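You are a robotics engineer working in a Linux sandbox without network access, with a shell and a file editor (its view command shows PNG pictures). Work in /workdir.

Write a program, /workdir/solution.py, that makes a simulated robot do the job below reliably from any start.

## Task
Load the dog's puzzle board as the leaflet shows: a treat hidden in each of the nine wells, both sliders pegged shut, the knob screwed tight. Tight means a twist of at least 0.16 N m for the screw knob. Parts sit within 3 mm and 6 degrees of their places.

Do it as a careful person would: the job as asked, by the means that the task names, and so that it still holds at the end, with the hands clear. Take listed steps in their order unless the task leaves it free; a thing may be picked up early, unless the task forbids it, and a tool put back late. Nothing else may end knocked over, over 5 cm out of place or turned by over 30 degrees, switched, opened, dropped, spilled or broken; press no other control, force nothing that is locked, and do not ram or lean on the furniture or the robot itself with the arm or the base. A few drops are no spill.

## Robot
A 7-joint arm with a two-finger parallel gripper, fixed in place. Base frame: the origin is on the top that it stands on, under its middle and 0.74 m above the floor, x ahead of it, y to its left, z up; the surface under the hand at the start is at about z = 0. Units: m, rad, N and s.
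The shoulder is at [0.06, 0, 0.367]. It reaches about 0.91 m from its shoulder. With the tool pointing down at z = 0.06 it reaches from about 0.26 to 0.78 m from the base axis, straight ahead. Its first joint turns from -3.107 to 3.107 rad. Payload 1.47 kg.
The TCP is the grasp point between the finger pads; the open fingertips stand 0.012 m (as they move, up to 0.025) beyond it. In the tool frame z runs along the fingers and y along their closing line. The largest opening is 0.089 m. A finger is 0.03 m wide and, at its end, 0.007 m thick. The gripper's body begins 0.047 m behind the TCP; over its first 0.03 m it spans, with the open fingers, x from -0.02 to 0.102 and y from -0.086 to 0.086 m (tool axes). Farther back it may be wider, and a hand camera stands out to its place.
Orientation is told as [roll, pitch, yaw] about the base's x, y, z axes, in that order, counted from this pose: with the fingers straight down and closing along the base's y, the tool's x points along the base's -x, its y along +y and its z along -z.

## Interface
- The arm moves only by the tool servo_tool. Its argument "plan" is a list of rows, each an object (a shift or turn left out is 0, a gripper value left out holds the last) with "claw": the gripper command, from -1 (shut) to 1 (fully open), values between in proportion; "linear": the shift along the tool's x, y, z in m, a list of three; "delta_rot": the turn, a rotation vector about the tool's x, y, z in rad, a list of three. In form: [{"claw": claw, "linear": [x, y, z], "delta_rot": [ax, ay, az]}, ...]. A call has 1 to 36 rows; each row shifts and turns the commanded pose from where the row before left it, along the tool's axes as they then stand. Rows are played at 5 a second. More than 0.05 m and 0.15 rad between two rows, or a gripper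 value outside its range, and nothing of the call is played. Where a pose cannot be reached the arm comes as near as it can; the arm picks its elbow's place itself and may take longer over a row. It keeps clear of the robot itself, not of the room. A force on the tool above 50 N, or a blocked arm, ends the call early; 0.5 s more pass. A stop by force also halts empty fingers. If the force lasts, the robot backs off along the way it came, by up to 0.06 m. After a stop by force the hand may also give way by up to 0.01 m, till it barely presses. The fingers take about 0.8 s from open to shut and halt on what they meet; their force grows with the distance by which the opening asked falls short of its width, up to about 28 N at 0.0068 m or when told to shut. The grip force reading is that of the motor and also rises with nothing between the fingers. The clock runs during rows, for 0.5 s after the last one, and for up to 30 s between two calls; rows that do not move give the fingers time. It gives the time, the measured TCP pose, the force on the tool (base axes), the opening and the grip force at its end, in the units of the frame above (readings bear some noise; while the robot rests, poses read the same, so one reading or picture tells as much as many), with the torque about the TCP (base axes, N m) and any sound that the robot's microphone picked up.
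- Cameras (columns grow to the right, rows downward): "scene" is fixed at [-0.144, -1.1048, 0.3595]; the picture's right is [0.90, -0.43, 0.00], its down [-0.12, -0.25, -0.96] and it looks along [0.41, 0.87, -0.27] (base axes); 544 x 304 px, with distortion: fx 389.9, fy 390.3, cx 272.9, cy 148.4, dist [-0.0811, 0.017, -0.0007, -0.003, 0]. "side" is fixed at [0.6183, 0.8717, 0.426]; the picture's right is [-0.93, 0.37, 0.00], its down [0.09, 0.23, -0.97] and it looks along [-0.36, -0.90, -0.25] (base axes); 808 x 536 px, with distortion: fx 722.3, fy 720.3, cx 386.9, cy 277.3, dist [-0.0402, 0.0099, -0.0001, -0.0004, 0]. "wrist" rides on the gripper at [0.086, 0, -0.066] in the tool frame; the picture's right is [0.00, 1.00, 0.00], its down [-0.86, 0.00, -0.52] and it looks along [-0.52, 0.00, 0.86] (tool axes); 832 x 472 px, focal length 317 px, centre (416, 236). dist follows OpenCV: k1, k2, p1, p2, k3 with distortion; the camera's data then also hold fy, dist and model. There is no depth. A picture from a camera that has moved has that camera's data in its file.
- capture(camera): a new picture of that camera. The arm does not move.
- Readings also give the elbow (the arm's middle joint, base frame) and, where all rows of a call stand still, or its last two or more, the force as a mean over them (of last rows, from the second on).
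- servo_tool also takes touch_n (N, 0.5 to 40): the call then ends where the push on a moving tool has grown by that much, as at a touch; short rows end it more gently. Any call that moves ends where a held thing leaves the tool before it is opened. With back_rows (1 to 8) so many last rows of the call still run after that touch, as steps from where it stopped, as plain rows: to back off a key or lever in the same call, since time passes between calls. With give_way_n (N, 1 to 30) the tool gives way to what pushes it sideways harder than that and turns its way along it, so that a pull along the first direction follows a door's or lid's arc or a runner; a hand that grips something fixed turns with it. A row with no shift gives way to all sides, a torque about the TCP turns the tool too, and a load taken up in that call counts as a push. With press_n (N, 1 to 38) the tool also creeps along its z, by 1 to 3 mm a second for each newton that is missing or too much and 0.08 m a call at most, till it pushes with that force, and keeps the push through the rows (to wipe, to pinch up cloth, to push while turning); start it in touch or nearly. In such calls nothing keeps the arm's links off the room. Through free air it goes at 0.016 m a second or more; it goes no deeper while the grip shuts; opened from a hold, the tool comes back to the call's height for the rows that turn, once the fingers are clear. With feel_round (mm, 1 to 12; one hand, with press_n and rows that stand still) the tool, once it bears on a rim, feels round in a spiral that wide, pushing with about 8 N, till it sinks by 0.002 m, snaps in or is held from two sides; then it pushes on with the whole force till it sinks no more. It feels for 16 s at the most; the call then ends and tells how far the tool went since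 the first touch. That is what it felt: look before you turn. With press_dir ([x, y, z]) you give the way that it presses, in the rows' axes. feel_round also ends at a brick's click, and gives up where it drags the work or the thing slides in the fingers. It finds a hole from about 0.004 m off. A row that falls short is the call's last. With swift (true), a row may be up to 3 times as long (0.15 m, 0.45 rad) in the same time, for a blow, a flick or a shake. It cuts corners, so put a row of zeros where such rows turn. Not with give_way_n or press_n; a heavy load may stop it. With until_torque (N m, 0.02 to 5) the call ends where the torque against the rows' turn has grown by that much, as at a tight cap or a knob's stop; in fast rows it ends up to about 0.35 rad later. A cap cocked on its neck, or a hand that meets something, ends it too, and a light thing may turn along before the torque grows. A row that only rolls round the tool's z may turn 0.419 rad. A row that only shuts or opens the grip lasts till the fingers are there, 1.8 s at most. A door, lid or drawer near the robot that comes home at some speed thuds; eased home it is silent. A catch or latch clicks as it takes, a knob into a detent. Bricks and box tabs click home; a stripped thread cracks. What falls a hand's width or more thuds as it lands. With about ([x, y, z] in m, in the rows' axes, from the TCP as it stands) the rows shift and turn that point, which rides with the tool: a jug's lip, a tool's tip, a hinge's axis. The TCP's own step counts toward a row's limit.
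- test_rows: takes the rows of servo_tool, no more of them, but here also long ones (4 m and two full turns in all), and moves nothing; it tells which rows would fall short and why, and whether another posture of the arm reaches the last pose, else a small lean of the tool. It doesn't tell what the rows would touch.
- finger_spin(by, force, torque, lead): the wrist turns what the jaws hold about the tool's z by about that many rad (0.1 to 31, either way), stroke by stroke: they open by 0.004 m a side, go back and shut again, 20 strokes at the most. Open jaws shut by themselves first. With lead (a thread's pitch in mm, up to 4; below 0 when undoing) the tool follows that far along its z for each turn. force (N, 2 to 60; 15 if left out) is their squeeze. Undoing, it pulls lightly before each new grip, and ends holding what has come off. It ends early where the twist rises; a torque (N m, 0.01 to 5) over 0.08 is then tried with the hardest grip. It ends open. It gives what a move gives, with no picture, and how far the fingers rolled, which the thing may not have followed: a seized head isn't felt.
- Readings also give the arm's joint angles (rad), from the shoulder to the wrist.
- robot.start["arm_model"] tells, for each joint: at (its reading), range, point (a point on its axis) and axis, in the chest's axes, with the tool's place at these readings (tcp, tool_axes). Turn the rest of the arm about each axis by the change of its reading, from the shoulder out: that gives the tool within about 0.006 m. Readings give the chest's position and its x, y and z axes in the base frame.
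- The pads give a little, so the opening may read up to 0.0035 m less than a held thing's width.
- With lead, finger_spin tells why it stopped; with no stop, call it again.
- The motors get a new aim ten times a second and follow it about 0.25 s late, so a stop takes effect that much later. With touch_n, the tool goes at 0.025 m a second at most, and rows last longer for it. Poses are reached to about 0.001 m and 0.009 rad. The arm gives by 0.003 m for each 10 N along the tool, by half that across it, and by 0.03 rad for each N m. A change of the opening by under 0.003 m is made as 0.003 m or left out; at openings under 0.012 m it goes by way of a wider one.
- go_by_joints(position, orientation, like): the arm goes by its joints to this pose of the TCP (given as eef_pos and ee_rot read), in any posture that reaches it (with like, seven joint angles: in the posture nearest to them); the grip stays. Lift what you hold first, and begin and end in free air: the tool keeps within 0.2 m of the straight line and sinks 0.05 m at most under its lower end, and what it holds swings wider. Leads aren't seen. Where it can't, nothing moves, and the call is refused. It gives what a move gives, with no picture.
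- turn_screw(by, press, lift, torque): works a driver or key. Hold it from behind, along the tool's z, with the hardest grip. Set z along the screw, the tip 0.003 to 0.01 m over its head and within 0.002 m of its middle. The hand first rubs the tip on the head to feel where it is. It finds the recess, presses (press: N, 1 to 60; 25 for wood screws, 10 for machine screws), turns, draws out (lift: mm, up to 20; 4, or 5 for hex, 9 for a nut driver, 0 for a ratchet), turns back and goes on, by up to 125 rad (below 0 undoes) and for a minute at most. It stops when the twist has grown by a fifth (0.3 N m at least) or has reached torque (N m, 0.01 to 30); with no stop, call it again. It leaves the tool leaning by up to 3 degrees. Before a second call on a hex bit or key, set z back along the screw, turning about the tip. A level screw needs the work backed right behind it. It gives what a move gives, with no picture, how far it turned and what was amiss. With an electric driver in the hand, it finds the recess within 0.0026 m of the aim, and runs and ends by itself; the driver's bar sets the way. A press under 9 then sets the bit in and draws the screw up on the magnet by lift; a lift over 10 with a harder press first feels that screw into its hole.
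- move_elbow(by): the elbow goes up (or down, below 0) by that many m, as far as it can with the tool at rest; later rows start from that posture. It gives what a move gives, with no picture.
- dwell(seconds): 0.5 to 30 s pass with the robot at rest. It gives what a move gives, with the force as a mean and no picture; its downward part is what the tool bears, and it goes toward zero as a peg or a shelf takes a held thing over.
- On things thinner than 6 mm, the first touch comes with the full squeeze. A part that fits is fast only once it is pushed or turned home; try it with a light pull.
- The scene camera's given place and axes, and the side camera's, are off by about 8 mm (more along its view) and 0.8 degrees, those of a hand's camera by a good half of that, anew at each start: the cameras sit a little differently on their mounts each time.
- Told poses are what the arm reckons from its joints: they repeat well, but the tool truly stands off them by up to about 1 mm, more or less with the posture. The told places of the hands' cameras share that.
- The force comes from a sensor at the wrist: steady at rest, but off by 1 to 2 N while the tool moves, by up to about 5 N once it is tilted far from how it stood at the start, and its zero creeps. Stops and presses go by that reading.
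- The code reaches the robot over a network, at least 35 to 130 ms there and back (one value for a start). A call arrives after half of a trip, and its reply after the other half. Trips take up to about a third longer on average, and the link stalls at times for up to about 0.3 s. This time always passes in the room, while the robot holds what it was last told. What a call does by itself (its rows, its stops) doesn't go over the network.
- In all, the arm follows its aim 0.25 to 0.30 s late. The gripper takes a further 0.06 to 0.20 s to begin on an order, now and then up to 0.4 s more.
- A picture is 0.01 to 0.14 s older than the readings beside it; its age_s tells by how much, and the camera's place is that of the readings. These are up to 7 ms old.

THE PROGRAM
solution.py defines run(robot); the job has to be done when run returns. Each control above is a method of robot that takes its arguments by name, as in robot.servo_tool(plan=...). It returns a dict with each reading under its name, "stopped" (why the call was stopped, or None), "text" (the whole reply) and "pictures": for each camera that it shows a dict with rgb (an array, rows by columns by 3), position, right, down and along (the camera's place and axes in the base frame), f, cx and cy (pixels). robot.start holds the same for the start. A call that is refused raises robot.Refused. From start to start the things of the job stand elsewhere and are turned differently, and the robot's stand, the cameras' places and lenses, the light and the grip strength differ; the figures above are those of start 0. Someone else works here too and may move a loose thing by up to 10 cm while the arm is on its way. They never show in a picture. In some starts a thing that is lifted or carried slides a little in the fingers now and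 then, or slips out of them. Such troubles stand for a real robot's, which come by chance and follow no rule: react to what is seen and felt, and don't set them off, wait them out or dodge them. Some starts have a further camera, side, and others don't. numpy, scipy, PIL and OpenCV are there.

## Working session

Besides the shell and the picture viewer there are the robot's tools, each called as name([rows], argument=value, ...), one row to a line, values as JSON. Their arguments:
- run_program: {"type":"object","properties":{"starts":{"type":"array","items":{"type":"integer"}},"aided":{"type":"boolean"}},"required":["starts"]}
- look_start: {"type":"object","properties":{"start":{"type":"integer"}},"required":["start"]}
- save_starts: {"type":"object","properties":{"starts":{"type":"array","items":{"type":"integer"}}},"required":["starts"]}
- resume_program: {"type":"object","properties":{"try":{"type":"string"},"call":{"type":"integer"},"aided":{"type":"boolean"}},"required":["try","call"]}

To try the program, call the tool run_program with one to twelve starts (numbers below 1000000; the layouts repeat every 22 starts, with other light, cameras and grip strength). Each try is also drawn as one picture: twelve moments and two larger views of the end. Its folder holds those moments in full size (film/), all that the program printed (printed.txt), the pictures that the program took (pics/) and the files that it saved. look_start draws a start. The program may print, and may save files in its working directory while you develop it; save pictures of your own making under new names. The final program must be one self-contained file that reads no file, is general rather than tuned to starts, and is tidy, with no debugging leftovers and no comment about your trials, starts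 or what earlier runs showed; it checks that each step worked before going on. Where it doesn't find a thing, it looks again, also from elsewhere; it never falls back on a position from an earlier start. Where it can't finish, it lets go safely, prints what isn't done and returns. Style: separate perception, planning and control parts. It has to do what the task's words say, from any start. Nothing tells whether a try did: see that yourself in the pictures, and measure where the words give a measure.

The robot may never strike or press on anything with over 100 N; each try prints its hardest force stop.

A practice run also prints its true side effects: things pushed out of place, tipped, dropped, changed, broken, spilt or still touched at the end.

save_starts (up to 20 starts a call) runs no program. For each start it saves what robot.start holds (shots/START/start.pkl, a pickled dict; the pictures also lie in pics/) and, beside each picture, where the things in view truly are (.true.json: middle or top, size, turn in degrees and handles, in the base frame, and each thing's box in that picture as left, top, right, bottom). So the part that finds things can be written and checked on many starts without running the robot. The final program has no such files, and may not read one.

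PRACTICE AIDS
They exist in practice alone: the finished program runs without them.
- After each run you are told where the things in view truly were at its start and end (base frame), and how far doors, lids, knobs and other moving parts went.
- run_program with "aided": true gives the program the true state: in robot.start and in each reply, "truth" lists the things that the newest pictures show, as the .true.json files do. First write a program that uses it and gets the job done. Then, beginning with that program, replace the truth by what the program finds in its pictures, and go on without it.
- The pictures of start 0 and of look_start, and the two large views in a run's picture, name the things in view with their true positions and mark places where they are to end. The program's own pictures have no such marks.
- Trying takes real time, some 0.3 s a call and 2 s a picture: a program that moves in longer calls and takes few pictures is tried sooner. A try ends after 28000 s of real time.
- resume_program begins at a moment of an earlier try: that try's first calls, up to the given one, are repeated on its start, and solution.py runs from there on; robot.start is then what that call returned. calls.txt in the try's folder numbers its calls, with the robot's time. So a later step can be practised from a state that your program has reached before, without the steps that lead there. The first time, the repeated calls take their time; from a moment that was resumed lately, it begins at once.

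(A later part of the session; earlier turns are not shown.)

```bash
cd /workdir && cat src/i_job.py | tail -c +28400
```

```text
====================================================================

ATTEMPTS = 16  # for each step
VAIN_SEARCHES = 3  # of the whole table, in all
FAILED_FITS = (ValueError, cv2.error)  # what a fit to a useless picture may raise


class Job(Handler):
    def __init__(self, robot):
        super().__init__(robot)
        self.shut, self.trims, self.tight = [], Counter(), False
        self.misplaced = None  # after the last look: the locked parts that aren't in their places

    def grips(self, kind, plan):
        """The grips that plan finds on the loose things of a kind; things and grips that have failed come later."""
        def rank(grip):
            return grip.cost + 2 * grip.thing.misses + 3 * (grip.thing.sightings < 2) - 10 * grip.thing.stray

        found = []
        for thing in self.scene.parts(kind):
            grips = plan(thing)
            first = thing.misses % max(len(grips), 1)
            found += (grips[first:] + grips[:first])[:4]
        return sorted(found, key=rank)

    def fetch(self, seat):
        """Takes a part for a seat. One that can't go there in one grip is set down on the table instead."""
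        scene, kind = self.scene, seat.kind
        strays = [thing for thing in scene.parts(kind) if thing.stray]

        def direct(thing):
            usable = tilt_of(thing.pose) < 0.1 and (thing.stray or not strays)
            return grips_for(thing, seat, scene.board, scene.obstacles(thing)) if usable else []

        def by_table(thing):
            return regrips_for(thing, scene.obstacles(thing, carved=True)) if thing.stray or not strays else []

        if not self.take(self.grips(kind, direct)):
            if not self.take(self.grips(kind, by_table)):
                self.make_way(min(strays or scene.parts(kind), key=lambda thing: thing.misses))
            self.set_down()

    def make_way(self, thing):
        """For a thing that no grip gets at: first takes a new look at it, the next time takes a neighbour away."""
        scene = self.scene
        thing.misses += 1
        neighbours = sorted((t for t in scene.loose if t is not thing and gap(t.pose, thing.pose) < 0.11),
                            key=lambda t: gap(t.pose, thing.pose))
        for other in neighbours[:3] if thing.misses % 2 == 0 else ():
            if self.take(regrips_for(other, scene.obstacles(other, carved=True))):
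                return
        self.stand_off()
        self.look_at(thing.pose[:3, 3], 0.24)
        raise Setback(f"no way to a {thing.kind.name}")

    def fill(self, seat):
        """One attempt to fill a seat, or a step toward that."""
        scene = self.scene
        if self.load and (self.load.misses >= MISSES_IN_ONE_GRIP or self.load.kind is not seat.kind):
            self.set_down()
        if self.lost or not (self.load or scene.parts(seat.kind)):
            kind, self.lost = self.lost or seat.kind, None
            return self.search(kind)
        if not self.load:
            self.fetch(seat)
        if not self.load:
            return
        self.load.misses += 1
        self.put(seat)
        scene.filled.append(seat)
        if not seat.slide:
            self.check(seat, scene.shows_entered)

    def trim(self, seat):
        """Sees whether a slider is right at its place; one that has stayed short is run on by its handle."""
        scene = self.scene
        sightings = ((board, scene.seated(view, board, seat)) for view, board in self.views_of(seat))
        board, pose = next((sighting for sighting in sightings if sighting[1] is not None), (None, None))
        allowed = min(0.0015 + 0.0005 * self.trims[seat], 0.0025)
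        if pose is not None and abs((inverse(board @ seat.home()) @ pose)[1, 3]) < allowed:
            return self.shut.append(seat)
        self.strike_off(seat)
        grip = None if pose is None else self.hover(grips_for(Thing(SLIDER, pose), seat, board, scene.obstacles()))
        if grip is None:
            raise Setback("the slider isn't in its place")
        self.trims[seat] += 1
        self.close_on(grip)
        self.slide_shut(seat, board)
        self.let_go()
        scene.filled.append(seat)
        self.lost = None

    def tighten(self):
        tight = self.screw_down()
        if tight is None:
            self.strike_off(KNOB_SEAT)
        if not tight:
            raise Setback("the knob didn't get tight")
        self.check(KNOB_SEAT, self.scene.shows_filled)
        self.tight = True

    def check(self, seat, shows):
        if not self.confirm(seat, shows):
            self.strike_off(seat)
            raise Setback(f"the {seat.name} isn't in its place")

    def strike_off(self, seat):
        self.scene.filled.remove(seat)
        self.lose(seat.kind, apply(self.scene.board, (seat.x, seat.y, 0)))

    def inspect(self):
        """Looks the loaded board over. A cover or a peg that isn't in its place is struck off, to be put in anew."""
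        scene = self.scene
        doubtful = [seat for seat in scene.filled if seat.kind is not TREAT]
        for swivelled in (0.0, 1.5):
            if doubtful:
                view, board = self.look_at(scene.board[:3, 3] + BOARD_TOP * UP, 0.24, swivelled)
                doubtful = [seat for seat in doubtful if not scene.shows_filled(view, board, seat)]
        for seat in doubtful:
            if seat.kind in (CUP, BLOCK, PEG):
                self.check(seat, scene.shows_filled)
        locked = [seat for seat in doubtful if seat.kind not in (CUP, BLOCK, PEG)]
        self.misplaced = [seat for seat in locked if not self.confirm(seat, scene.shows_filled)]

    def next_step(self):
        """The next step in the leaflet's order, as a method and its arguments."""
        if self.arm.calibration.mount is None:
            return (self.survey,)
        for seat in SEATS:
            if seat not in self.scene.filled:
                return self.fill, seat
            if seat.slide and seat not in self.shut:
                return self.trim, seat
            if seat is KNOB_SEAT and not self.tight:
                return (self.tighten,)
        return (self.inspect,)

    def attempt(self, action, *arguments):
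        try:
            action(*arguments)
        except (Setback, self.arm.robot.Refused, *FAILED_FITS) as setback:
            print(f"Setback: {setback}.")

    def work(self):
        attempts = Counter()
        while self.misplaced is None:
            step = self.next_step()
            attempts[step] += 1
            if attempts[step] > ATTEMPTS or self.vain_searches > VAIN_SEARCHES:
                return
            print(step[0].__name__, *[(s.name, s.x) for s in step[1:]])  #DBG
            self.attempt(*step)
            self.attempt(self.ease_posture)
            if self.stuck or self.arm.joints.awkwardness(self.arm.posture, self.scene.obstacles()) > 3:
                self.attempt(self.stand_off)

    def clear_off(self):
        """Lets go of what is held, on a free spot or else on what is under it, and takes the hand away."""
        for action in (self.set_down, self.stand_off, self.set_down, self.lower_and_let_go):
            if self.load:
                self.attempt(action)
        self.attempt(self.stand_off)

    def undone(self):
        names = [seat.name for seat in SEATS if seat not in self.scene.filled or seat in (self.misplaced or ())]
        return names + ["tightening the knob"] * (not self.tight) + ["the last look"] * (self.misplaced is None)


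def run(robot):
    job = Job(robot)
    job.work()
    job.clear_off()
    print(f"Not done: {', '.join(job.undone())}." if job.undone() else "Done: the board is loaded.")
```

```bash
cd /workdir && cat src/e_parts.py
```

```text
# =============================================================================
# Perception: the loose parts
# =============================================================================

HIDDEN_EVIDENCE = -0.05


def colour_of(view, kind):
    """The pixels that have this kind's colour, with the holes in their patches filled."""
    if kind not in view.masks:
        table = view.tinted((190, 235), (0.13, 0.42))
        hue, sat, val = ([np.median(c[table]) for c in (view.hue, view.sat, view.val)] if table.sum() > 3000
                         else (211, 0.29, np.percentile(view.val, 60)))
        if kind is BLOCK:
            mask = view.tinted((205, 240), (0.3, 1)) & ((view.sat - sat) / 0.13 + (view.hue - hue) / 8 > 1.2)
        elif kind is KNOB:
            mask = (view.sat < 0.15) & (view.val < 0.85 * val) | (view.sat < 0.4) & (view.val < 0.36 * val)
            mask &= ~view.fingers
        elif kind is TREAT:
            mask = view.tinted((5, 25), (0.3, 0.66), 50) | view.tinted((3, 25), (0.42, 0.78), 18) & (view.val <= 50)
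        else:
            mask = view.tinted(*{CUP: ((-14, 9), (0.48, 1)), BAR: ((16, 29.5), (0.54, 1), 70),
                                 PEG: ((37.5, 64), (0.42, 1), 45), SLIDER: ((95, 165), (0.2, 1), 25)}[kind])
        solid = grown(grown(mask, -1), 1).astype(np.uint8)
        contours, _ = cv2.findContours(solid, cv2.RETR_EXTERNAL, cv2.CHAIN_APPROX_SIMPLE)
        view.masks[kind] = cv2.drawContours(np.zeros(view.shape, np.uint8), contours, -1, 1, cv2.FILLED) > 0
    return view.masks[kind]


def admit_glare(view, hidden):
    """Lets pale orange and yellow count as a glaring bar or peg. The board, which looks alike, has to be hidden."""
    for kind, hues in ((BAR, (16, 44)), (PEG, (44, 70))):
        pale = view.tinted(hues, (0.22, 1), 170) & ~hidden
        view.masks[kind] = colour_of(view, kind) | grown(grown(pale, -2), 2)


def part_edges(view, kind, pose, reach, hidden):
    """Looks for the step from the part's colour to its surroundings along its outline and its bore."""
    points, normals = view.outline(kind.at(pose))
    rim = np.zeros(len(points), bool)
    if kind.bore:
        circle = apply(pose, ring(kind.bore, kind.height if pose[2, 2] > 0 else 0.0, 48))
        along = view.project(np.roll(circle, -1, 0)) - view.project(np.roll(circle, 1, 0))
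        inward = unit(np.c_[along[:, 1], -along[:, 0]])
        inward *= np.sign(((view.project(circle).mean(0) - view.project(circle)) * inward).sum(1))[:, None]
        points, normals, rim = np.vstack([points, circle]), np.vstack([normals, inward]), np.r_[rim, np.ones(48, bool)]
    pixels = view.project(points)
    seen = view.inside(pixels, reach + 2) & ~view.lookup(hidden, pixels) & ~view.lookup(hidden, pixels + 2 * normals)
    points, pixels, normals, rim = points[seen], pixels[seen], normals[seen], rim[seen]
    offsets = np.arange(-reach - 2.5, reach + 2.6, 0.5)
    colours = np.stack([view.profiles(view.smooth[..., c], pixels, normals, offsets) for c in range(3)])
    step = np.linalg.norm(colours[..., 2:-6] - colours[..., 6:-2], axis=0)
    member = view.profiles(colour_of(view, kind).astype(np.float32), pixels, normals, offsets)
    leaves = (member[:, :-8] - member[:, 8:] > 0.3) | rim[:, None]
    offset, strength = peak(step, offsets[4:-4], np.where(leaves, 1.0, 0.3 if reach <= 2 else 0.0))
    good = strength > 10
    return Edges(view, apply(inverse(pose), points[good]), (pixels + normals * offset[:, None])[good], normals[good],
                 int(seen.sum()))


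def fit_part(sights, kind, pose, frame, spread, reaches):
    """A part's pose moved onto its edges, and the share of its visible outline that agrees.

    sights are (view, hidden pixels) pairs; spread tells how far the part may shift along and turn about frame's axes.
    """
    local, total = inverse(frame) @ pose, np.zeros(6)
    for reach in reaches:
        found = [part_edges(view, kind, frame @ motion(total) @ local, reach, hidden) for view, hidden in sights]
        count = sum(len(edges.points) for edges in found)
        if count < 8:
            return pose, 0.0
        noise = max(1, reach / 2) * max(1, np.sqrt(count / 40))
        total = robust_fit(lambda x: np.concatenate([e.residuals(frame @ motion(x) @ local) for e in found]) / noise,
                           total, max(0.6, reach / 3) / noise, spread, 3)
    pose = frame @ motion(total) @ local
    return pose, sum(edges.support(pose, 1.3) for edges in found) / sum(edges.sought for edges in found)


def fit_resting(view, kind, pose, hidden):
    return fit_part([(view, hidden)], kind, pose, shift(*pose[:3, 3]), (0.02, 0.02, 1e-6, 1e-6, 1e-6, 0.3), (6, 3, 2))


def fit_held(view, kind, held, bumped):
    """A held part's pose in the tool's frame from where it was last, or None if it isn't seen there.

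    It may sit firmly, have slid down the fingers or have tipped, which is likely only if it has bumped into something.
    """
    frame = view.tool @ shift(z=tip_reach(view.opening) - 0.006)
    firm = (0.001, 0.0006, 0.0004, 0.002, 0.004, 0.03), (6, 3, 2), 0.0
    slid = (0.0005, 0.0006, 0.004, 0.002, 0.004, 0.03), (14, 8, 5, 3, 2), 0.17
    tipped = (0.002, 0.0006, 0.005, 0.005, 0.1, 0.1), (20, 12, 6, 3, 2), 0.22 if bumped else 0.45
    best, best_score = None, 0.0
    for spread, reaches, doubt in (firm, slid, tipped):
        pose, agreement = fit_part([(view, view.fingers)], kind, view.tool @ held, frame, spread, reaches)
        if agreement > 0.5 and agreement - doubt > best_score:
            best, best_score = inverse(view.tool) @ pose, agreement - doubt
            print('   held', kind.name, doubt, round(agreement, 2), (best - held)[:3, 3] * 1e3, np.degrees(rotvec(inverse(held) @ best)))  #DBG
    return best


def coverage(view, kind, pose, hidden):
    """How much of a part at this pose would be in sight, and how much of that has its colour."""
    stencil, low = view.stencil(kind.at(pose))
    shown = crop((~hidden).astype(np.uint8), low, stencil.shape[::-1]) & stencil
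    coloured = grown(crop(colour_of(view, kind).astype(np.uint8), low, stencil.shape[::-1]), 1) & shown
    return shown.sum() / stencil.sum(), coloured.sum() / max(shown.sum(), 1)


def is_gone(view, thing, hidden, taken):
    """Whether a thing's place is well in sight and, but for the pixels taken by other finds, lacks its colour."""
    kind, pose = thing.kind, thing.pose
    return (view.stencil(kind.at(pose))[0].sum() > 300 and coverage(view, kind, pose, hidden)[0] > 0.7
            and coverage(view, kind, pose, hidden | taken)[1] < 0.3)


def evidence_of(mask, hidden):
    """How much each pixel speaks for a part being there."""
    return np.where(mask, 1.0, np.where(hidden, HIDDEN_EVIDENCE, -1.0)).astype(np.float32)


def match_part(view, kind, evidence, pixel, floor):
    """The upright pose near a pixel whose silhouette gathers the most evidence."""
    def put(rest, pixel):
        middle = apply(rest, (0, 0, kind.height / 2))
        return shift(*(view.on_plane(pixel, floor + middle[2]) - middle)) @ rest

    def slide(rest, pixel, share):
        stencil, low = view.stencil(kind.at(put(rest, pixel)))
        size = np.array(stencil.shape[::-1])
        play = np.ceil(size * share).astype(int) + 2
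        window = crop(evidence, low - play, size + 2 * play)
        scores = cv2.matchTemplate(window, stencil.astype(np.float32), cv2.TM_CCORR)
        pull = np.hypot(*np.meshgrid(*(np.arange(-p, p + 1) for p in play)))
        _, score, _, at = cv2.minMaxLoc(scores - 0.3 * pull)
        return score, rest, pixel + at - play

    yaws = np.arange(0, kind.period, np.pi / 20) if kind.period else [0.0]
    for share in (0.6,) + (0.2,) * 6:
        before = pixel
        _, rest, pixel = max((slide(turn(z=yaw), pixel, share) for yaw in yaws), key=lambda match: match[0])
        if norm(pixel - before) < 3:
            break
    return put(rest, slide(rest, pixel, 0.1)[2])


def other_colours(view, kind):
    """The pixels of bright parts of other kinds, which may stand in front of one of this kind."""
    others = [colour_of(view, other) for other in (CUP, BLOCK, SLIDER, PEG) if other is not kind]
    return np.any(others, axis=0) & ~colour_of(view, kind)


def find_parts(view, kind, hidden, floor_at):
    """Poses of the upright parts of a kind in a view. floor_at(pixel, kind) gives the height of what is under one."""
    left, found = colour_of(view, kind) & ~hidden, []
    hidden = hidden | other_colours(view, kind)
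    evidence = evidence_of(left, hidden)
    _, labels, stats, _ = cv2.connectedComponentsWithStats(left.astype(np.uint8))
    for label in 1 + np.flatnonzero(stats[1:, cv2.CC_STAT_AREA] > 30):
        patch = labels == label
        for _ in range(3):
            depth = cv2.distanceTransform(patch.astype(np.uint8), cv2.DIST_L2, 3)
            pixel = np.array(cv2.minMaxLoc(depth)[3], float)
            floor = floor_at(pixel, kind)
            area = view.stencil(kind.at(shift(*view.on_plane(pixel, floor))))[0].sum()
            if not 0.25 * area < patch.sum() < 4 * area:
                break
            pose, agreement = fit_resting(view, kind, match_part(view, kind, evidence, pixel, floor), hidden)
            shown, coloured = coverage(view, kind, pose, hidden)
            covered = view.silhouette(kind.at(pose), 2)
            if shown > 0.55 and coloured > 0.62 and agreement > 0.6 and all(gap(pose, p) > 0.014 for p in found):
                found.append(pose)
                evidence[covered] = HIDDEN_EVIDENCE
            patch = grown(grown(patch & ~covered, -2), 2)
            if not patch.any():
                break
    return found


def holds_treat(view, board, seat, hidden):
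    """Whether a treat is seen down in its well, with nothing of it out on the rim."""
    def within(radius, low, high):
        return view.silhouette([apply(board @ shift(seat.x, seat.y), lathe((radius, low), (radius, high)))])

    top = seat.floor + TREAT.height
    well = within(WELL_RADIUS, seat.rim, max(seat.rim, top)) & within(WELL_RADIUS, seat.floor, top)
    treat = colour_of(view, TREAT) & ~hidden
    inside, outside = (treat & well).sum(), (treat & within(0.026, seat.rim, seat.rim + 0.016) & ~grown(well, 2)).sum()
    face = within(TREAT.widths[0] / 2, top, top).sum()
    print('   well', round(inside / max(face, 1), 2), round(outside / max(face, 1), 2))  #DBG
    return inside > 0.5 * face > 0 and outside < 0.12 * inside


def find_in_seat(view, board, seat, hidden):
    """The pose of a part that is down in its seat, a slider anywhere along its channel; None if none is seen there."""
    sunk = min(seat.rim, BOARD_TOP) - seat.floor
    hulls = [np.c_[hull[:, :2], np.maximum(hull[:, 2], min(sunk, hull[:, 2].max()))] for hull in seat.kind.hulls]
    shown, spread = replace(seat.kind, hulls=hulls), (0.003, 0.003, 1e-6, 1e-6, 1e-6, 0.1)
    view.masks[shown] = colour_of(view, seat.kind)
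    starts = [board @ seat.home() @ shift(y=y) for y in np.linspace(0, seat.slide, 1 + int(abs(seat.slide) / 0.004))]
    fits = [fit_part([(view, hidden)], shown, start, start, spread, (6, 3, 2)) for start in starts]
    fits = [(pose, agreement, *coverage(view, shown, pose, hidden)) for pose, agreement in fits]
    pose, agreement, in_sight, coloured = max(fits, key=lambda fit: fit[1] + fit[3])
    print('   seat', seat.name, np.round([agreement, in_sight, coloured, np.degrees(yaw_of(inverse(starts[0]) @ pose))], 2), (inverse(starts[0]) @ pose)[:2, 3] * 1e3)  #DBG
    return pose if in_sight > 0.4 and coloured > 0.7 and agreement > max(0.5, 1.45 - coloured) else None


# =============================================================================
# Perception: parts that lie anyhow
# =============================================================================

def patches(view, kind, hidden, floor_at):
    """The patches of a kind's colour that are of about a part's size, each with about where that part would be."""
    mask = grown(grown(colour_of(view, kind) & ~hidden, -2), 2)
    count, labels, stats, middles = cv2.connectedComponentsWithStats(mask.astype(np.uint8))
    for label in range(1, count):
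        place = view.on_plane(middles[label], floor_at(middles[label], kind) + 0.01)
        area = view.stencil(kind.at(shift(*place)))[0].sum()
        if 0.25 * area < stats[label, cv2.CC_STAT_AREA] < 3.5 * area and norm(place - view.eye) < 0.7:
            yield labels == label, place


def triangulate(views, masks):
    """The point nearest to the rays through the masks' middles."""
    rays = [unit(view.on_plane(np.argwhere(mask).mean(0)[::-1], 0) - view.eye) for view, mask in zip(views, masks)]
    across = [np.eye(3) - np.outer(ray, ray) for ray in rays]
    offsets = np.concatenate([a @ view.eye for a, view in zip(across, views)])
    return np.linalg.lstsq(np.vstack(across), offsets, rcond=None)[0]


def orientations(kind):
    """Turns that come within some 15 degrees of every way in which a part may lie."""
    spins = np.arange(0, kind.period, np.pi / 8) if kind.period else [0.0]
    for tilt in np.radians(np.arange(0, 91 if kind in (TREAT, PEG, BAR, BLOCK) else 181, 22.5)):
        for heading in np.linspace(0, 2 * np.pi, 1 + int(15 * np.sin(tilt)), endpoint=False):
            for spin in spins:
                yield turn(z=heading) @ turn(y=tilt) @ turn(z=spin - heading)


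def most_upright(kind, pose, views):
    """Of the poses that look alike, the one to reckon with; a round part gets its y axis level."""
    middle = shift(z=kind.height / 2)
    flips = [np.eye(4)] + [turn(x=np.pi)] * (kind in (TREAT, PEG, BAR, BLOCK))
    flips += [turn(*axis) for axis in np.pi / 2 * np.vstack([np.eye(3)[:2], -np.eye(3)[:2]])] * (kind is TREAT)
    pose = max((pose @ middle @ flip @ inverse(middle) for flip in flips),
               key=lambda p: p[2, 2] * 0.01 + (sum(bone_shown(view, p) for view in views) if kind is BLOCK else 0))
    return pose if kind.period else pose @ turn(z=np.arctan2(pose[2, 1], pose[2, 0]))


def bone_shown(view, pose):
    """Above zero where a block's top shows its white bone, below where it is plain, 0 where it faces away."""
    shaft = apply(pose, np.linspace((-0.015, 0, BLOCK.height), (0.015, 0, BLOCK.height), 9))
    pixels = view.project(shaft)
    if unit(view.eye - shaft[4]) @ pose[:3, 2] < 0.25:
        return 0.0
    seen = view.inside(pixels) & ~view.lookup(view.fingers, pixels)
    return float((seen * np.where(view.lookup(view.sat, pixels) < 0.25, 1, -1)).mean())


def fit_stray(kind, sights, masks, ground):
    """The pose of a part that lies anyhow on these obstacles, from its patches in several views, or None."""
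    views = [view for view, _ in sights]
    centre, middle = triangulate(views, masks), shift(z=-kind.height * (0.35 if kind in (SLIDER, CUP) else 0.5))
    evidence = [evidence_of(mask, hidden) for mask, (_, hidden) in zip(masks, sights)]

    def overlap(pose):
        stencils = [view.stencil(kind.at(pose)) for view in views]
        return sum((crop(e, low, stencil.shape[::-1]) * stencil).sum() for e, (stencil, low) in zip(evidence, stencils))

    def refine(pose):
        pose, agreement = fit_part(sights, kind, pose, shift(*centre), (0.01,) * 3 + (0.3,) * 3, (14, 10, 6, 3, 2))
        pose = most_upright(kind, pose, views)
        share = overlap(pose) / sum(mask.sum() for mask in masks)
        return pose, agreement, share

    def score(fit):
        pose, agreement, share = fit
        clear = min(o.distance(apply(pose, kind.corners)).min() for o in ground)
        return agreement + share - 100 * max(0, -clear - 0.002) - 30 * np.clip(clear - 0.002, 0, 0.005)

    trials = sorted((shift(*centre) @ rest @ middle for rest in orientations(kind)), key=overlap, reverse=True)
    fits = [refine(pose) for pose in trials[:14]]
    if kind is KNOB:
        knurl = shift(z=KNOB.pinches[0][1])
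        fits += [refine(pose @ knurl @ turn(x=np.pi) @ inverse(knurl)) for pose, _, _ in fits[:4]]
    pose, agreement, share = max(fits, key=score)
    print('   stray', kind.name, pose[:3, 3], 'tilt', round(np.degrees(tilt_of(pose))), np.round([agreement, share], 2))  #DBG
    if agreement < 0.45 or share < 0.5:
        return None
    return levelled(pose, pose[2, 3]) if tilt_of(pose) < 0.06 else pose
```

```bash
cd /workdir && cat src/c_view.py src/d_board.py
```

```text
# =============================================================================
# Perception: pictures
# =============================================================================

@dataclass
class Calibration:
    """How the hand's camera sits off its told pose, if that is known, and the gains that undo its colour cast."""
    mount: np.ndarray = None
    gains: tuple = (1.0, 1.0, 1.0)


class View:
    """A picture of the hand's camera, with the poses of the camera and the tool."""

    def __init__(self, picture, opening, calibration):
        self.rgb = np.ascontiguousarray(picture["rgb"])
        self.told = np.eye(4)
        axes = np.c_[picture["right"], picture["down"], picture["along"]]
        self.told[:3, :3] = Rotation.from_matrix(axes).as_matrix()
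        self.told[:3, 3] = picture["position"]
        self.focal = np.array([picture["f"], picture.get("fy", picture["f"])], float)
        self.centre = np.array([picture["cx"], picture["cy"]], float) - 0.5
        self.shape = self.rgb.shape[:2]
        self.opening = opening
        self.tool = self.told @ inverse(CAMERA_MOUNT)
        self.correct(calibration)

    def correct(self, calibration):
        """Takes what is known of the camera into account. An overexposed channel is brighter than it reads."""
        self.calibrated, self.gains = calibration.mount is not None, np.array(calibration.gains)
        self.pose = self.told @ calibration.mount if self.calibrated else self.told
        overexposed = np.clip((self.rgb - 246.0) / 9, 0, 1)
        balanced = self.rgb * (self.gains + 0.35 * overexposed * np.maximum(1 - self.gains, 0))
        self.smooth = cv2.GaussianBlur(balanced.astype(np.float32), (0, 0), 0.7)
        self.hue, self.sat, self.val = cv2.split(cv2.cvtColor(self.smooth, cv2.COLOR_RGB2HSV))
        self.fingers = self.silhouette([apply(self.tool, hull) for hull in finger_hulls(self.opening)],
                                       3 if self.calibrated else 14)
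        self.masks = {}

    @property
    def eye(self):
        return self.pose[:3, 3]

    def project(self, points, pose=None):
        """Pixels of points; those behind the camera land far outside the picture."""
        pose = self.pose if pose is None else pose
        local = (points - pose[:3, 3]) @ pose[:3, :3]
        flat = local[..., :2] / np.maximum(local[..., 2:], 2e-3)
        return flat * self.focal + self.centre

    def on_plane(self, pixels, z):
        """Where the rays through pixels of the hand's camera meet a level plane."""
        flat = (np.asarray(pixels, float) - self.centre) / self.focal
        rays = np.concatenate([flat, np.ones_like(flat[..., :1])], -1) @ self.pose[:3, :3].T
        return self.eye + rays * ((z - self.eye[2]) / np.minimum(rays[..., 2:], -0.02))

    def inside(self, pixels, margin=1):
        return ((pixels >= margin) & (pixels <= np.array(self.shape[::-1]) - 1 - margin)).all(-1)

    def lookup(self, image, pixels):
        index = np.clip(np.rint(pixels), 0, np.array(self.shape[::-1]) - 1).astype(int)
        return image[index[..., 1], index[..., 0]]

    def silhouette(self, hulls, grow=0):
        """The pixels that these convex bodies cover."""
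        mask = np.zeros(self.shape, np.uint8)
        for corners in hulls:
            corners = self.front_part(corners)
            if len(corners):
                fill_hull(mask, self.project(corners))
        return grown(mask, grow)

    def front_part(self, corners):
        """The corners of what is left of a convex body once it is cut off just before the lens."""
        depths = (corners - self.eye) @ self.pose[:3, 2] - 0.02
        front = depths > 0
        shares = depths[front, None] / (depths[front, None] - depths[~front])
        cuts = corners[front, None] + (corners[~front] - corners[front, None]) * shares[..., None]
        return np.vstack([corners[front], cuts.reshape(-1, 3)])

    def stencil(self, hulls):
        """A silhouette cut to its own box, with the pixel of that box's first corner."""
        pixels = [np.clip(self.project(corners), -300, 1200) for corners in hulls]
        low, high = np.floor(np.vstack(pixels).min(0)).astype(int), np.ceil(np.vstack(pixels).max(0)).astype(int)
        mask = np.zeros((high - low + 1)[::-1], np.uint8)
        for corners in pixels:
            fill_hull(mask, corners - low)
        return mask, low

    def tinted(self, hues, saturations, least_value=35):
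        hue = wrap(self.hue - 100, 360) + 100
        return ((hue > hues[0]) & (hue < hues[1]) & (self.sat > saturations[0]) & (self.sat <= saturations[1])
                & (self.val > least_value))

    def outline(self, hulls, step=2.5):
        """Points on the outline of a union of convex bodies, with their outward normals in the picture."""
        polygons, found = [], []
        for corners in hulls:
            pixels = self.project(corners)
            order = cv2.convexHull(pixels.astype(np.float32), returnPoints=False)[:, 0]
            polygons.append((corners[order], pixels[order]))
        for corners, pixels in polygons:
            sides = np.roll(pixels, -1, 0) - pixels
            lengths = np.linalg.norm(sides, axis=1) + 1e-9
            ends = np.cumsum(lengths)
            along = np.arange(step / 2, ends[-1], max(step, ends[-1] / 400))
            side = np.searchsorted(ends, along)
            share = 1 - (ends[side] - along) / lengths[side]
            points = corners[side] + (np.roll(corners, -1, 0) - corners)[side] * share[:, None]
            normals = np.c_[sides[:, 1], -sides[:, 0]][side] / lengths[side, None]
            keep = np.ones(len(points), bool)
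            for _, other in polygons:
                if other is not pixels:
                    keep &= polygon_distance(self.project(points), other) > 2
            found.append((points[keep], normals[keep]))
        return np.vstack([f[0] for f in found]), np.vstack([f[1] for f in found])

    def profiles(self, image, pixels, normals, offsets):
        at = pixels[:, None] + normals[:, None] * offsets[None, :, None]
        return map_coordinates(image, [at[..., 1], at[..., 0]], order=1, mode="nearest")


def fill_hull(mask, pixels):
    corners = np.rint(np.clip(pixels, -2e4, 2e4) * 16).astype(np.int32)
    cv2.fillConvexPoly(mask, cv2.convexHull(corners), 1, shift=4)


def grown(mask, by):
    """A mask widened by so many pixels, or narrowed where that is below zero."""
    change = cv2.dilate if by >= 0 else cv2.erode
    return change(mask.astype(np.uint8), np.ones((2 * abs(by) + 1,) * 2, np.uint8)) > 0


def crop(image, low, size):
    """The box of an image that begins at the pixel low, with zeros beyond the image's border."""
    move = np.array([[1.0, 0.0, -low[0]], [0.0, 1.0, -low[1]]])
    return cv2.warpAffine(image, move, (int(size[0]), int(size[1])), flags=cv2.INTER_NEAREST)


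def polygon_distance(pixels, polygon):
    """About how far pixels lie outside a convex polygon (below zero: inside)."""
    sides = np.roll(polygon, -1, 0) - polygon
    normals = np.c_[sides[:, 1], -sides[:, 0]] / (np.linalg.norm(sides, axis=1)[:, None] + 1e-9)
    return (pixels @ normals.T - (polygon * normals).sum(1)).max(1)


def peak(strength, offsets, allowed=None):
    """For each row, the offset of its highest local maximum and the strength there."""
    left, mid, right = strength[:, :-2], strength[:, 1:-1], strength[:, 2:]
    height = np.where((mid >= left) & (mid > right), mid, 0)
    if allowed is not None:
        height = height * allowed[:, 1:-1]
    rows, best = np.arange(len(mid)), height.argmax(1)
    a, b, c = left[rows, best], mid[rows, best], right[rows, best]
    fraction = np.clip(0.5 * (a - c) / np.minimum(a - 2 * b + c, -1e-6), -0.5, 0.5)
    return offsets[best + 1] + fraction * (offsets[1] - offsets[0]), height[rows, best]


@dataclass
class Edges:
    """Model points, the edges found for them in a view, and how many were looked for."""
    view: View
    points: np.ndarray
    pixels: np.ndarray
    normals: np.ndarray
    sought: int

    def residuals(self, pose, camera=None):
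        return ((self.view.project(apply(pose, self.points), camera) - self.pixels) * self.normals).sum(1)

    def support(self, pose, within=1.0):
        return int((np.abs(self.residuals(pose)) < within).sum())


# =============================================================================
# Perception: the board, the camera's mount and the leaflet
# =============================================================================

def board_rims():
    """Points on the board's rims, and for each the level direction from wood into air."""
    points, away = [], []

    def line(a, b, direction):
        count = int(norm(np.subtract(b, a)) / 0.004)
        points.append(np.linspace((*a, BOARD_TOP), (*b, BOARD_TOP), count + 2)[1:-1])
        away.append(np.tile((*direction, 0.0), (count, 1)))

    def rectangle(x, y, half_x, half_y, sign):
        for s in (-1, 1):
            line((x - half_x, y + s * half_y), (x + half_x, y + s * half_y), (0, sign * s))
            line((x + s * half_x, y - half_y), (x + s * half_x, y + half_y), (sign * s, 0))

    def circle(x, y, radius):
        points.append(ring(radius, BOARD_TOP) + (x, y, 0))
        away.append(-ring(1, 0))

    rectangle(0, 0, *BOARD_HALF, 1)
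    for x, y in MIDDLE_WELLS:
        circle(x, y, WELL_RADIUS)
    for x, y in CUP_SEATS:
        circle(x, y, 0.0223)
    for x, y in POCKETS:
        rectangle(x, y, 0.0309, 0.0179, -1)
    for x in CHANNELS:
        line((x - 0.021, CHANNEL_ENDS[0]), (x + 0.021, CHANNEL_ENDS[0]), (0, 1))
        for s in (-1, 1):
            line((x + s * 0.0209, CHANNEL_ENDS[0]), (x + s * 0.0209, 0.0), (-s, 0))
    return np.vstack(points), np.vstack(away)


RIM_POINTS, RIM_AWAY = board_rims()


def board_edges(view, board, reach, hidden=None):
    """Looks for the step from bright wood to something darker near each rim point."""
    world = apply(board, RIM_POINTS)
    pixels = view.project(world)
    tangents = view.project(apply(board, RIM_POINTS + 1e-4 * np.cross(UP, RIM_AWAY))) - pixels
    normals = np.c_[tangents[:, 1], -tangents[:, 0]] / (np.linalg.norm(tangents, axis=1)[:, None] + 1e-12)
    airward = view.project(apply(board, RIM_POINTS + 1e-4 * RIM_AWAY)) - pixels
    normals *= np.sign((normals * airward).sum(1))[:, None]
    blocked = view.fingers if hidden is None else view.fingers | hidden
    seen = view.inside(pixels, reach + 2) & ~view.lookup(blocked, pixels)
    pixels, normals = pixels[seen], normals[seen]
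    offsets = np.arange(-reach - 1.5, reach + 1.6, 0.5)
    red = view.profiles(view.smooth[..., 0], pixels, normals, offsets)
    offset, strength = peak(red[:, :-4] - red[:, 4:], offsets[2:-2])
    good = strength > 9
    return Edges(view, RIM_POINTS[seen][good], (pixels + normals * offset[:, None])[good], normals[good],
                 int(seen.sum()))


def fit_board(view, board, hidden=None, reaches=(8, 4, 2)):
    """The board's pose as one view has it, and the share of its visible rims that agree.

    Height and tilt are fitted too, since they take up the error of the camera's own pose.
    """
    height, tilt = (0.001, 0.003) if view.calibrated else (0.012, 0.02)
    total = np.zeros(6)
    for reach in reaches:
        edges = board_edges(view, board @ motion(total), reach, hidden)
        if len(edges.points) < 40:
            return board, 0.0
        total = robust_fit(lambda x: edges.residuals(board @ motion(x)) / max(1, reach / 2), total, 0.5,
                           (0.02, 0.02, height, tilt, tilt, 0.2))
    board = board @ motion(total)
    return board, edges.support(board, 1.2) / max(edges.sought, 100)


def rough_balance(view):
    """A calibration that undoes most of the colour cast of a wide view, whose bluest large area is the table."""
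    colours = view.smooth[~view.fingers & (view.val > 0.4 * np.median(view.val))]
    order = np.argsort(colours[:, 2] / (colours[:, 0] + 1))
    colour = np.median(colours[order[int(0.8 * len(order)):int(0.93 * len(order))]], axis=0)
    return Calibration(None, view.gains * TABLE_COLOUR * colour[1] / colour)


def calibrate(sightings):
    """The calibration that brings all (view, board pose) pairs to one place and gives the wood its hue.

    Also gives that place and how far each sighting stays off it.
    """
    corners = cuboid((-0.12, 0.12), (-0.08, 0.08), (BOARD_TOP,))
    first = levelled(sightings[-1][1])

    def errors(x):
        place = apply(first @ flat_pose(x[6], x[7], 0, x[8]), corners)
        return np.array([apply(view.told @ motion(x[:6]) @ inverse(view.pose) @ board, corners) - place
                         for view, board in sightings])

    spread = (0.006,) * 3 + (0.01,) * 3 + (0.05, 0.05, 0.2)
    x = robust_fit(lambda x: errors(x).ravel() / 0.001, np.zeros(9), 3.0, spread, 8)
    wood = np.vstack([view.smooth[view.silhouette([BOARD_SLAB.at(board).corners()]) & is_wood(view) & ~view.fingers]
                      for view, board in sightings])
    colour = np.median(wood[wood[:, 0] >= np.percentile(wood[:, 0], 40)], axis=0)
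    calibration = Calibration(motion(x[:6]), sightings[-1][0].gains * WOOD_COLOUR * colour[1] / colour)
    return calibration, first @ flat_pose(x[6], x[7], 0, x[8]), np.linalg.norm(errors(x), axis=-1).mean(1)


def top_view(view, image, z, cell):
    """An image laid onto a level plane as a map, zero where the camera doesn't see it."""
    xs, ys = np.arange(*WORK_AREA[0], cell), np.arange(*WORK_AREA[1], cell)
    grid = np.stack([*np.meshgrid(xs, ys), np.full((len(ys), len(xs)), z)], -1)
    pixels = view.project(grid)
    seen = view.inside(pixels) & ~view.lookup(view.fingers, pixels)
    return (view.lookup(image, pixels) * seen).astype(np.float32), grid


def is_table(view):
    return view.tinted((190, 235), (0.13, 1))


def is_wood(view):
    return view.tinted((18, 56), (0.22, 0.7), 50)


def guess_boards(view, cell=0.005):
    """Poses where a wooden rectangle of the board's size lies on the blue table, the likeliest first."""
    wood, grid = top_view(view, is_wood(view), BOARD_TOP, cell)
    table, _ = top_view(view, is_table(view), BOARD_TOP, cell)
    known, _ = top_view(view, np.ones(view.shape), BOARD_TOP, cell)
    span = np.arange(-46, 47) * cell
    patch = np.stack([*np.meshgrid(span, span), np.zeros((len(span), len(span)))], -1)
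    guesses = []
    for yaw in np.arange(0, np.pi, np.pi / 45):
        outside = (np.abs(apply(turn(z=-yaw), patch))[..., :2] - BOARD_HALF).max(-1)
        core, border = (outside < 0).astype(np.float32), ((outside > 0) & (outside < 0.03)).astype(np.float32)
        score = (cv2.filter2D(1.5 * wood - 0.5 * known - table, -1, core / core.sum(), borderType=cv2.BORDER_CONSTANT)
                 + cv2.filter2D(table - 1.5 * wood, -1, border / border.sum(), borderType=cv2.BORDER_CONSTANT))
        best = np.unravel_index(score.argmax(), score.shape)
        guesses.append((float(score[best]), flat_pose(*grid[best][:2], 0, yaw)))
    guesses.sort(key=lambda g: -g[0])
    return [pose for score, pose in guesses[:3] if score > 0.45]


def find_board(view, expected=None, hide=lambda board: None):
    """The board's pose from a view of the hand's camera, or None. hide(board) masks what covers it."""
    if expected is not None:
        for reaches in ((6, 3, 2), (20, 12, 6, 3, 2)):
            board, agreement = fit_board(view, expected, hide(expected), reaches)
            if agreement > 0.72:
                return board
    guesses = [pose @ turn(z=flip) for pose in guess_boards(view) for flip in (0, np.pi)]
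    guesses = [pose for pose in guesses if expected is None or pose[:3, 0] @ expected[:3, 0] > 0]
    fits = [fit_board(view, pose, hide(pose), (14, 10, 6, 3, 2)) for pose in guesses]
    board, agreement = max(fits, key=lambda fit: fit[1], default=(None, 0))
    if agreement < 0.72 or expected is None and agreement < fit_board(view, board @ turn(z=np.pi), None, (2,))[1] + 0.1:
        return None
    return board


def is_paper(view):
    pale = (view.sat < 0.24) & ~is_table(view) & (view.val > 0.45 * np.percentile(view.val, 97))
    return cv2.morphologyEx(pale.astype(np.uint8), cv2.MORPH_CLOSE, np.ones((15, 15), np.uint8)) > 0


def find_leaflet(views, board):
    """The pose of the middle of the leaflet's foot, or None. Its face leans back toward its y."""
    across, along = (a.ravel() for a in np.meshgrid(np.linspace(-0.95, 0.95, 9), np.linspace(0.04, 0.96, 6)))
    edge = np.linspace(0.05, 0.95, 9)
    around = np.vstack([np.c_[2 * edge - 1, 0 * edge + z] for z in (-0.04, 1.04)]
                       + [np.c_[0 * edge + x, edge] for x in (-1.05, 1.05)])
    flat = np.vstack([np.c_[across, along], around]) * (LEAFLET_HALF_WIDTH, LEAFLET_LENGTH)
    points = apply(turn(x=-LEAFLET_LEAN), np.c_[flat[:, 0], 0 * flat[:, 0], flat[:, 1]])
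    on_face = np.arange(len(points)) < len(across)
    papers = [is_paper(view) for view in views]

    def scores(trials):
        poses = np.array([board @ flat_pose(x, y, 0, yaw) for x, y, yaw in trials])
        world = points @ poses[:, :3, :3].transpose(0, 2, 1) + poses[:, None, :3, 3]
        total = np.zeros(len(poses))
        for view, paper in zip(views, papers):
            pixels = view.project(world)
            seen, white = view.inside(pixels) & ~view.lookup(view.fingers, pixels), view.lookup(paper, pixels)
            total += (seen * np.where(on_face, np.where(white, 1, -1), np.where(white, -1, 0))).sum(1)
        return total

    best, value = np.array([0.0, 0.24, 0.0]), 0
    for span, counts in (((0.36, 0.18, 0.8), (19, 13, 13)), ((0.05, 0.04, 0.16), (9, 9, 9)),
                         ((0.015, 0.012, 0.04), (7, 7, 7))):
        trials = best + np.array(list(itertools.product(*(np.linspace(-s, s, n) for s, n in zip(span, counts)))))
        total = scores(trials)
        best, value = trials[total >= total.max()].mean(0), total.max()
    return board @ flat_pose(best[0], best[1], 0, best[2]) if value > 0.4 * len(across) else None


def find_table(views, cell=0.01):
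    """The outline of the table as far as it was seen, and those points of it that lie on a true edge."""
    maps = [(top_view(v, is_table(v), 0, cell), top_view(v, np.ones(v.shape), 0, cell)[0]) for v in views]
    grid = maps[0][0][1]
    blue, seen = sum(m[0][0] for m in maps) > 0, sum(m[1] for m in maps) > 0
    solid = cv2.morphologyEx(blue.astype(np.uint8), cv2.MORPH_OPEN, np.ones((5, 5), np.uint8))
    count, labels, stats, _ = cv2.connectedComponentsWithStats(solid)
    if count < 2:
        raise Setback("no table in sight")
    areas = stats[1:, cv2.CC_STAT_AREA]
    table = np.isin(labels, 1 + np.flatnonzero(areas > 0.25 * areas.max()))
    outline = cv2.convexHull(grid[table][:, :2].astype(np.float32))[:, 0].astype(float)
    surrounded = cv2.erode(seen.astype(np.uint8), np.ones((7, 7), np.uint8)) > 0
    border = grid[table & surrounded][:, :2]
    return outline, border[polygon_distance(border, outline) > -cell]


def find_wall(outline, border, board):
    """The wall along the table's edge behind the board as an obstacle, or None if that edge wasn't seen."""
    best, wall = 15, None
    for yaw in yaw_of(board) + np.linspace(-0.6, 0.6, 49):
        back = np.array([-np.sin(yaw), np.cos(yaw)])
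        depth = (outline @ back).max()
        count = (border @ back > depth - 0.012).sum()
        if count > best:
            best, wall = count, Prism(flat_pose(*(back * (depth + 0.5)), 0, yaw), 3.0, 0.5, 0.0, 2.0)
    return wall
```

```bash
cd /workdir && cat tools/lib.py && cat tools/pic.py && cat tools/devtail.py && cat /tmp/sub.py && ls runs | tail -20
```

```text
import glob,pickle,json,sys,time
for f in sorted(glob.glob('/workdir/src/*.py')): exec(compile(open(f).read(),f,'exec'))
np.set_printoptions(suppress=True,linewidth=200)
def save(name,im): cv2.imwrite(name,np.ascontiguousarray(im[:,:,::-1]))
def tile(ims,cols):
    ims=list(ims)
    while len(ims)%cols: ims.append(ims[0]*0)
    return np.vstack([np.hstack(ims[i:i+cols]) for i in range(0,len(ims),cols)])
def zoom(view,box,k,pts=(),cols=((0,255,0),(255,0,255),(0,0,255))):
    x0,y0=int(box[0]),int(box[1]);x1,y1=x0+int(round(box[2]-box[0])),y0+int(round(box[3]-box[1]))
    pad=cv2.copyMakeBorder(view.rgb,300,300,300,300,cv2.BORDER_CONSTANT)
    im=cv2.resize(pad[y0+300:y1+300,x0+300:x1+300],None,fx=k,fy=k,interpolation=cv2.INTER_CUBIC)
    for P,c in zip(pts,cols):
        for u in P: cv2.circle(im,tuple(int(round(a)) for a in np.clip((u-(x0,y0)+.5)*k-.5,-9999,9999)),1,c,-1)
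    return im
def load(run,idx=None,fix='own'):
    L=pickle.load(open(run+'/views.pkl','rb'));out=[]
    last=L[-1]['fix']
    for i,d in enumerate(L):
        if idx is not None and i not in idx: out.append(None);continue
        T=d['told'];v=View(dict(rgb=cv2.imdecode(d['jpg'],1),right=T[:3,0],down=T[:3,1],along=T[:3,2],position=T[:3,3],f=d['focal'][0],cx=416.,cy=236.),d['opening'],cal(d['fix'] if fix=='own' else last))
        v.info=d;out.append(v)
    return out
def cal(f): return Calibration() if f is None else Calibration(*f) if isinstance(f,tuple) else Calibration(f,np.ones(3))
def scene_of(d):
    s=Scene();s.board,s.leaflet,s.table=d['board'],d['leaflet'],d['table']
    s.wall=None if d['wall'] is None else Prism(d['wall'],3.0,0.5,0.0,2.0)
    s.filled=[SEATS[i] for i in d['filled']];s.loose=[Thing(KINDS[k],p,None,*m) for k,p,*m in d['loose']]
    s.overviews=[View(dict(rgb=r,right=T[:3,0],down=T[:3,1],along=T[:3,2],position=T[:3,3],f=f[0],cx=416.,cy=236.),o,cal(d['fix'])) for r,T,f,o in d['over']]
    return s
# pic.py run cols scale idx[:x0,y0,x1,y1] ...
exec(open('/workdir/tools/lib.py').read())
run,cols,k='/workdir/runs/'+sys.argv[1].split('/')[-1],int(sys.argv[2]),float(sys.argv[3])
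A=[a.split(':') for a in sys.argv[4:]];V=load(run,[int(a[0]) for a in A]);ims=[];box=(0,0,832,472)
for a in A:
    if len(a)>1: box=eval(a[1])
    z=zoom(V[int(a[0])],box,k).copy();cv2.putText(z,a[0],(3,18),0,.6,(255,0,0),2);ims.append(z)
save('/tmp/a.png',tile(ims,cols))


# ---- development only ----
import pickle as _pickle, time as _time, traceback as _tb, os as _os, builtins as _b
np.set_printoptions(suppress=True, linewidth=200, precision=3)
_run = run
_LOG, _JOB, _STATES, _RESUME, _HOOK, _MOVES = [], [], {}, [], [], []
_look = Arm.look
def _logged_look(self):
    v = _look(self)
    c = self.calibration
    _LOG.append(dict(told=v.told, fix=c and (c.mount, c.gains), opening=self.opening, focal=v.focal, jpg=cv2.imencode('.png', v.rgb)[1], clock=self.reply['clock'], call=self.robot.n, truth=self.robot.truth,
                     board=getattr(_JOB[0].scene, 'board', None) if _JOB else None, state=_state()))
    return v
Arm.look = _logged_look
def _state():
    if not _JOB: return None
    j = _JOB[0]; s = j.scene; c = j.arm.calibration
    return dict(shut=[SEATS.index(x) for x in j.shut], tight=j.tight, lost=j.lost and KINDS.index(j.lost) + 1, fix=c and (c.mount, c.gains), bias=j.arm.bias, board=s.board, leaflet=s.leaflet, wall=s.wall and s.wall.pose, table=s.table, filled=[SEATS.index(x) for x in s.filled],
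                loose=[(KINDS.index(t.kind), t.pose, t.misses, t.stray, t.sightings) for t in s.loose], last={KINDS.index(k): p for k, p in s.last_seen.items()},
                load=j.load and (KINDS.index(j.load.kind), j.load.held, j.load.opening), over=[(v.rgb, v.told, v.focal, v.opening) for v in s.overviews])
def _restore(j, d):
    s = j.scene; j.arm.calibration = Calibration(*d['fix']); j.arm.bias = d['bias']; j.arm.read(j.arm.reply)
    s.board, s.leaflet, s.table = d['board'], d['leaflet'], d['table']
    s.wall = None if d['wall'] is None else Prism(d['wall'], 3.0, 0.5, 0.0, 2.0)
    s.filled = [SEATS[i] for i in d['filled']]; s.loose = [Thing(KINDS[k], p, None, *m) for k, p, *m in d['loose']]
    s.last_seen = {KINDS[k]: p for k, p in d['last'].items()}
    j.shut = [SEATS[i] for i in d.get('shut', [k for k in d['filled'] if k in (9, 10)])]
    j.tight = d.get('tight', len(d['filled']) > 15); j.lost = d['lost'] and KINDS[d['lost'] - 1]
    j.load = d['load'] and Load(KINDS[d['load'][0]], *d['load'][1:])
    s.overviews = [View(dict(rgb=r, right=T[:3, 0], down=T[:3, 1], along=T[:3, 2], position=T[:3, 3], f=f[0], cx=416., cy=236.), o, j.arm.calibration) for r, T, f, o in d['over']]
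_init = Job.__init__
def _logged_init(self, robot):
    _init(self, robot); _JOB.append(self)
    if robot.start['clock'] > 0:
        here = np.array(robot.start['eef_pos'])
        for r in _RESUME:
            S = _pickle.load(open(f'/workdir/runs/{r}/states.pkl', 'rb'))
            hit = [d for d in S.values() if abs(d['clock'] - robot.start['clock']) < 0.3 and norm(d['eef'] - here) < 0.002]
            if hit: _restore(self, hit[-1]); break
        else: raise RuntimeError('no state to resume')
Job.__init__ = _logged_init
class _Spy:
    def __init__(s, r):
        s.r = r; s.start = r.start; s.Refused = r.Refused; s.n = 0; s.f = open('trace.txt', 'w'); s.truth = None; s.last = r.start
    def __getattr__(s, name):
        def call(**k):
            if _JOB: _STATES[s.n] = dict(_state(), clock=s.last['clock'], eef=np.array(s.last['eef_pos']))
            for h in _HOOK: h(s, name, k)
            s.n += 1; before = s.last
            try: r = getattr(s.r, name)(**k)
            except s.r.Refused as e:
                s.f.write(f'{s.n} {name} REFUSED {e}\n'); s.f.flush(); raise
            s.truth = r.get('truth')
            if name in ('servo_tool', 'go_by_joints'): _MOVES.append(dict(n=s.n, name=name, k=k, q0=before['joint angles'], q1=r['joint angles'], t=r['clock'] - before['clock'], stopped=r['stopped'], p0=(before['eef_pos'], before['ee_rot']), p1=(r['eef_pos'], r['ee_rot'])))
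            if 'eef_pos' in r: s.last = r
            a = {x: (len(y) if x == 'plan' else y) for x, y in k.items() if x != 'press_dir'}
            if 'plan' in k and 'claw' in k['plan'][0]: a['claw'] = round(k['plan'][0]['claw'], 2)
            t = ' | '.join(l for l in r['text'].split('\n') if not l.startswith(('chest', 'elbow', 'joints allow')))
            s.f.write(f"{s.n} {name} {a} -> {'pic %d %s' % (len(_LOG), r.get('opening')) if name == 'capture' else t}\n"); s.f.flush()
            return r
        return call
if _os.path.exists('/workdir/dev.py'): exec(open('/workdir/dev.py').read())
def run(robot):
    spy = _Spy(robot); t0 = _time.time(); c0 = _time.process_time(); shown = []
    lf = open('log.txt', 'w')
    def p(*a):
        line = f'[{spy.n} p{len(_LOG) - 1}] ' + ' '.join(map(str, a))
        lf.write(line + '\n'); lf.flush(); spy.f.write('### ' + line + '\n')
        if str(a[0]).startswith(('SETBACK', 'Setback', 'Not done', 'Done', 'Stopped')):
            shown.append(1)
            if len(shown) < 9 or 'one' in str(a[0])[:8]: _b.print(line[:110])
    globals()['print'] = p
    try: _run(spy)
    except Exception: _b.print(_tb.format_exc()[-900:])
    finally:
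        _pickle.dump(_LOG, open('views.pkl', 'wb')); _pickle.dump(_STATES, open('states.pkl', 'wb')); _pickle.dump((_MOVES, {k: robot.start.get(k) for k in ('arm_model', 'chest position')}), open('moves.pkl', 'wb'))
        if 'hardest press' in spy.last['text']: _b.print('ARM PRESSED', spy.last['text'].split('hardest press')[1][:50])
        _b.print('real', round(_time.time() - t0), 'cpu', round(_time.process_time() - c0))
def sub(f,a,b):
    f='/workdir/src/'+f
    s=open(f).read(); assert s.count(a)==1,(f,a,s.count(a)); open(f,'w').write(s.replace(a,b))
def between(f,a,b,new):
    f='/workdir/src/'+f
    s=open(f).read(); assert s.count(a)==1,(f,a,s.count(a)); i=s.index(a); j=s.index(b,i+1) if b else len(s); open(f,'w').write(s[:i]+new+s[j:])
040_start2008
040_start2009
040_start2010
041_start2000
041_start2009
041_start2010
042_start2009
043_start2009
044_start2011
044_start2012
044_start2013
044_start2014
044_start2015
044_start2016
044_start2017
044_start2018
044_start2019
044_start2020
044_start2021
044_start2031
```

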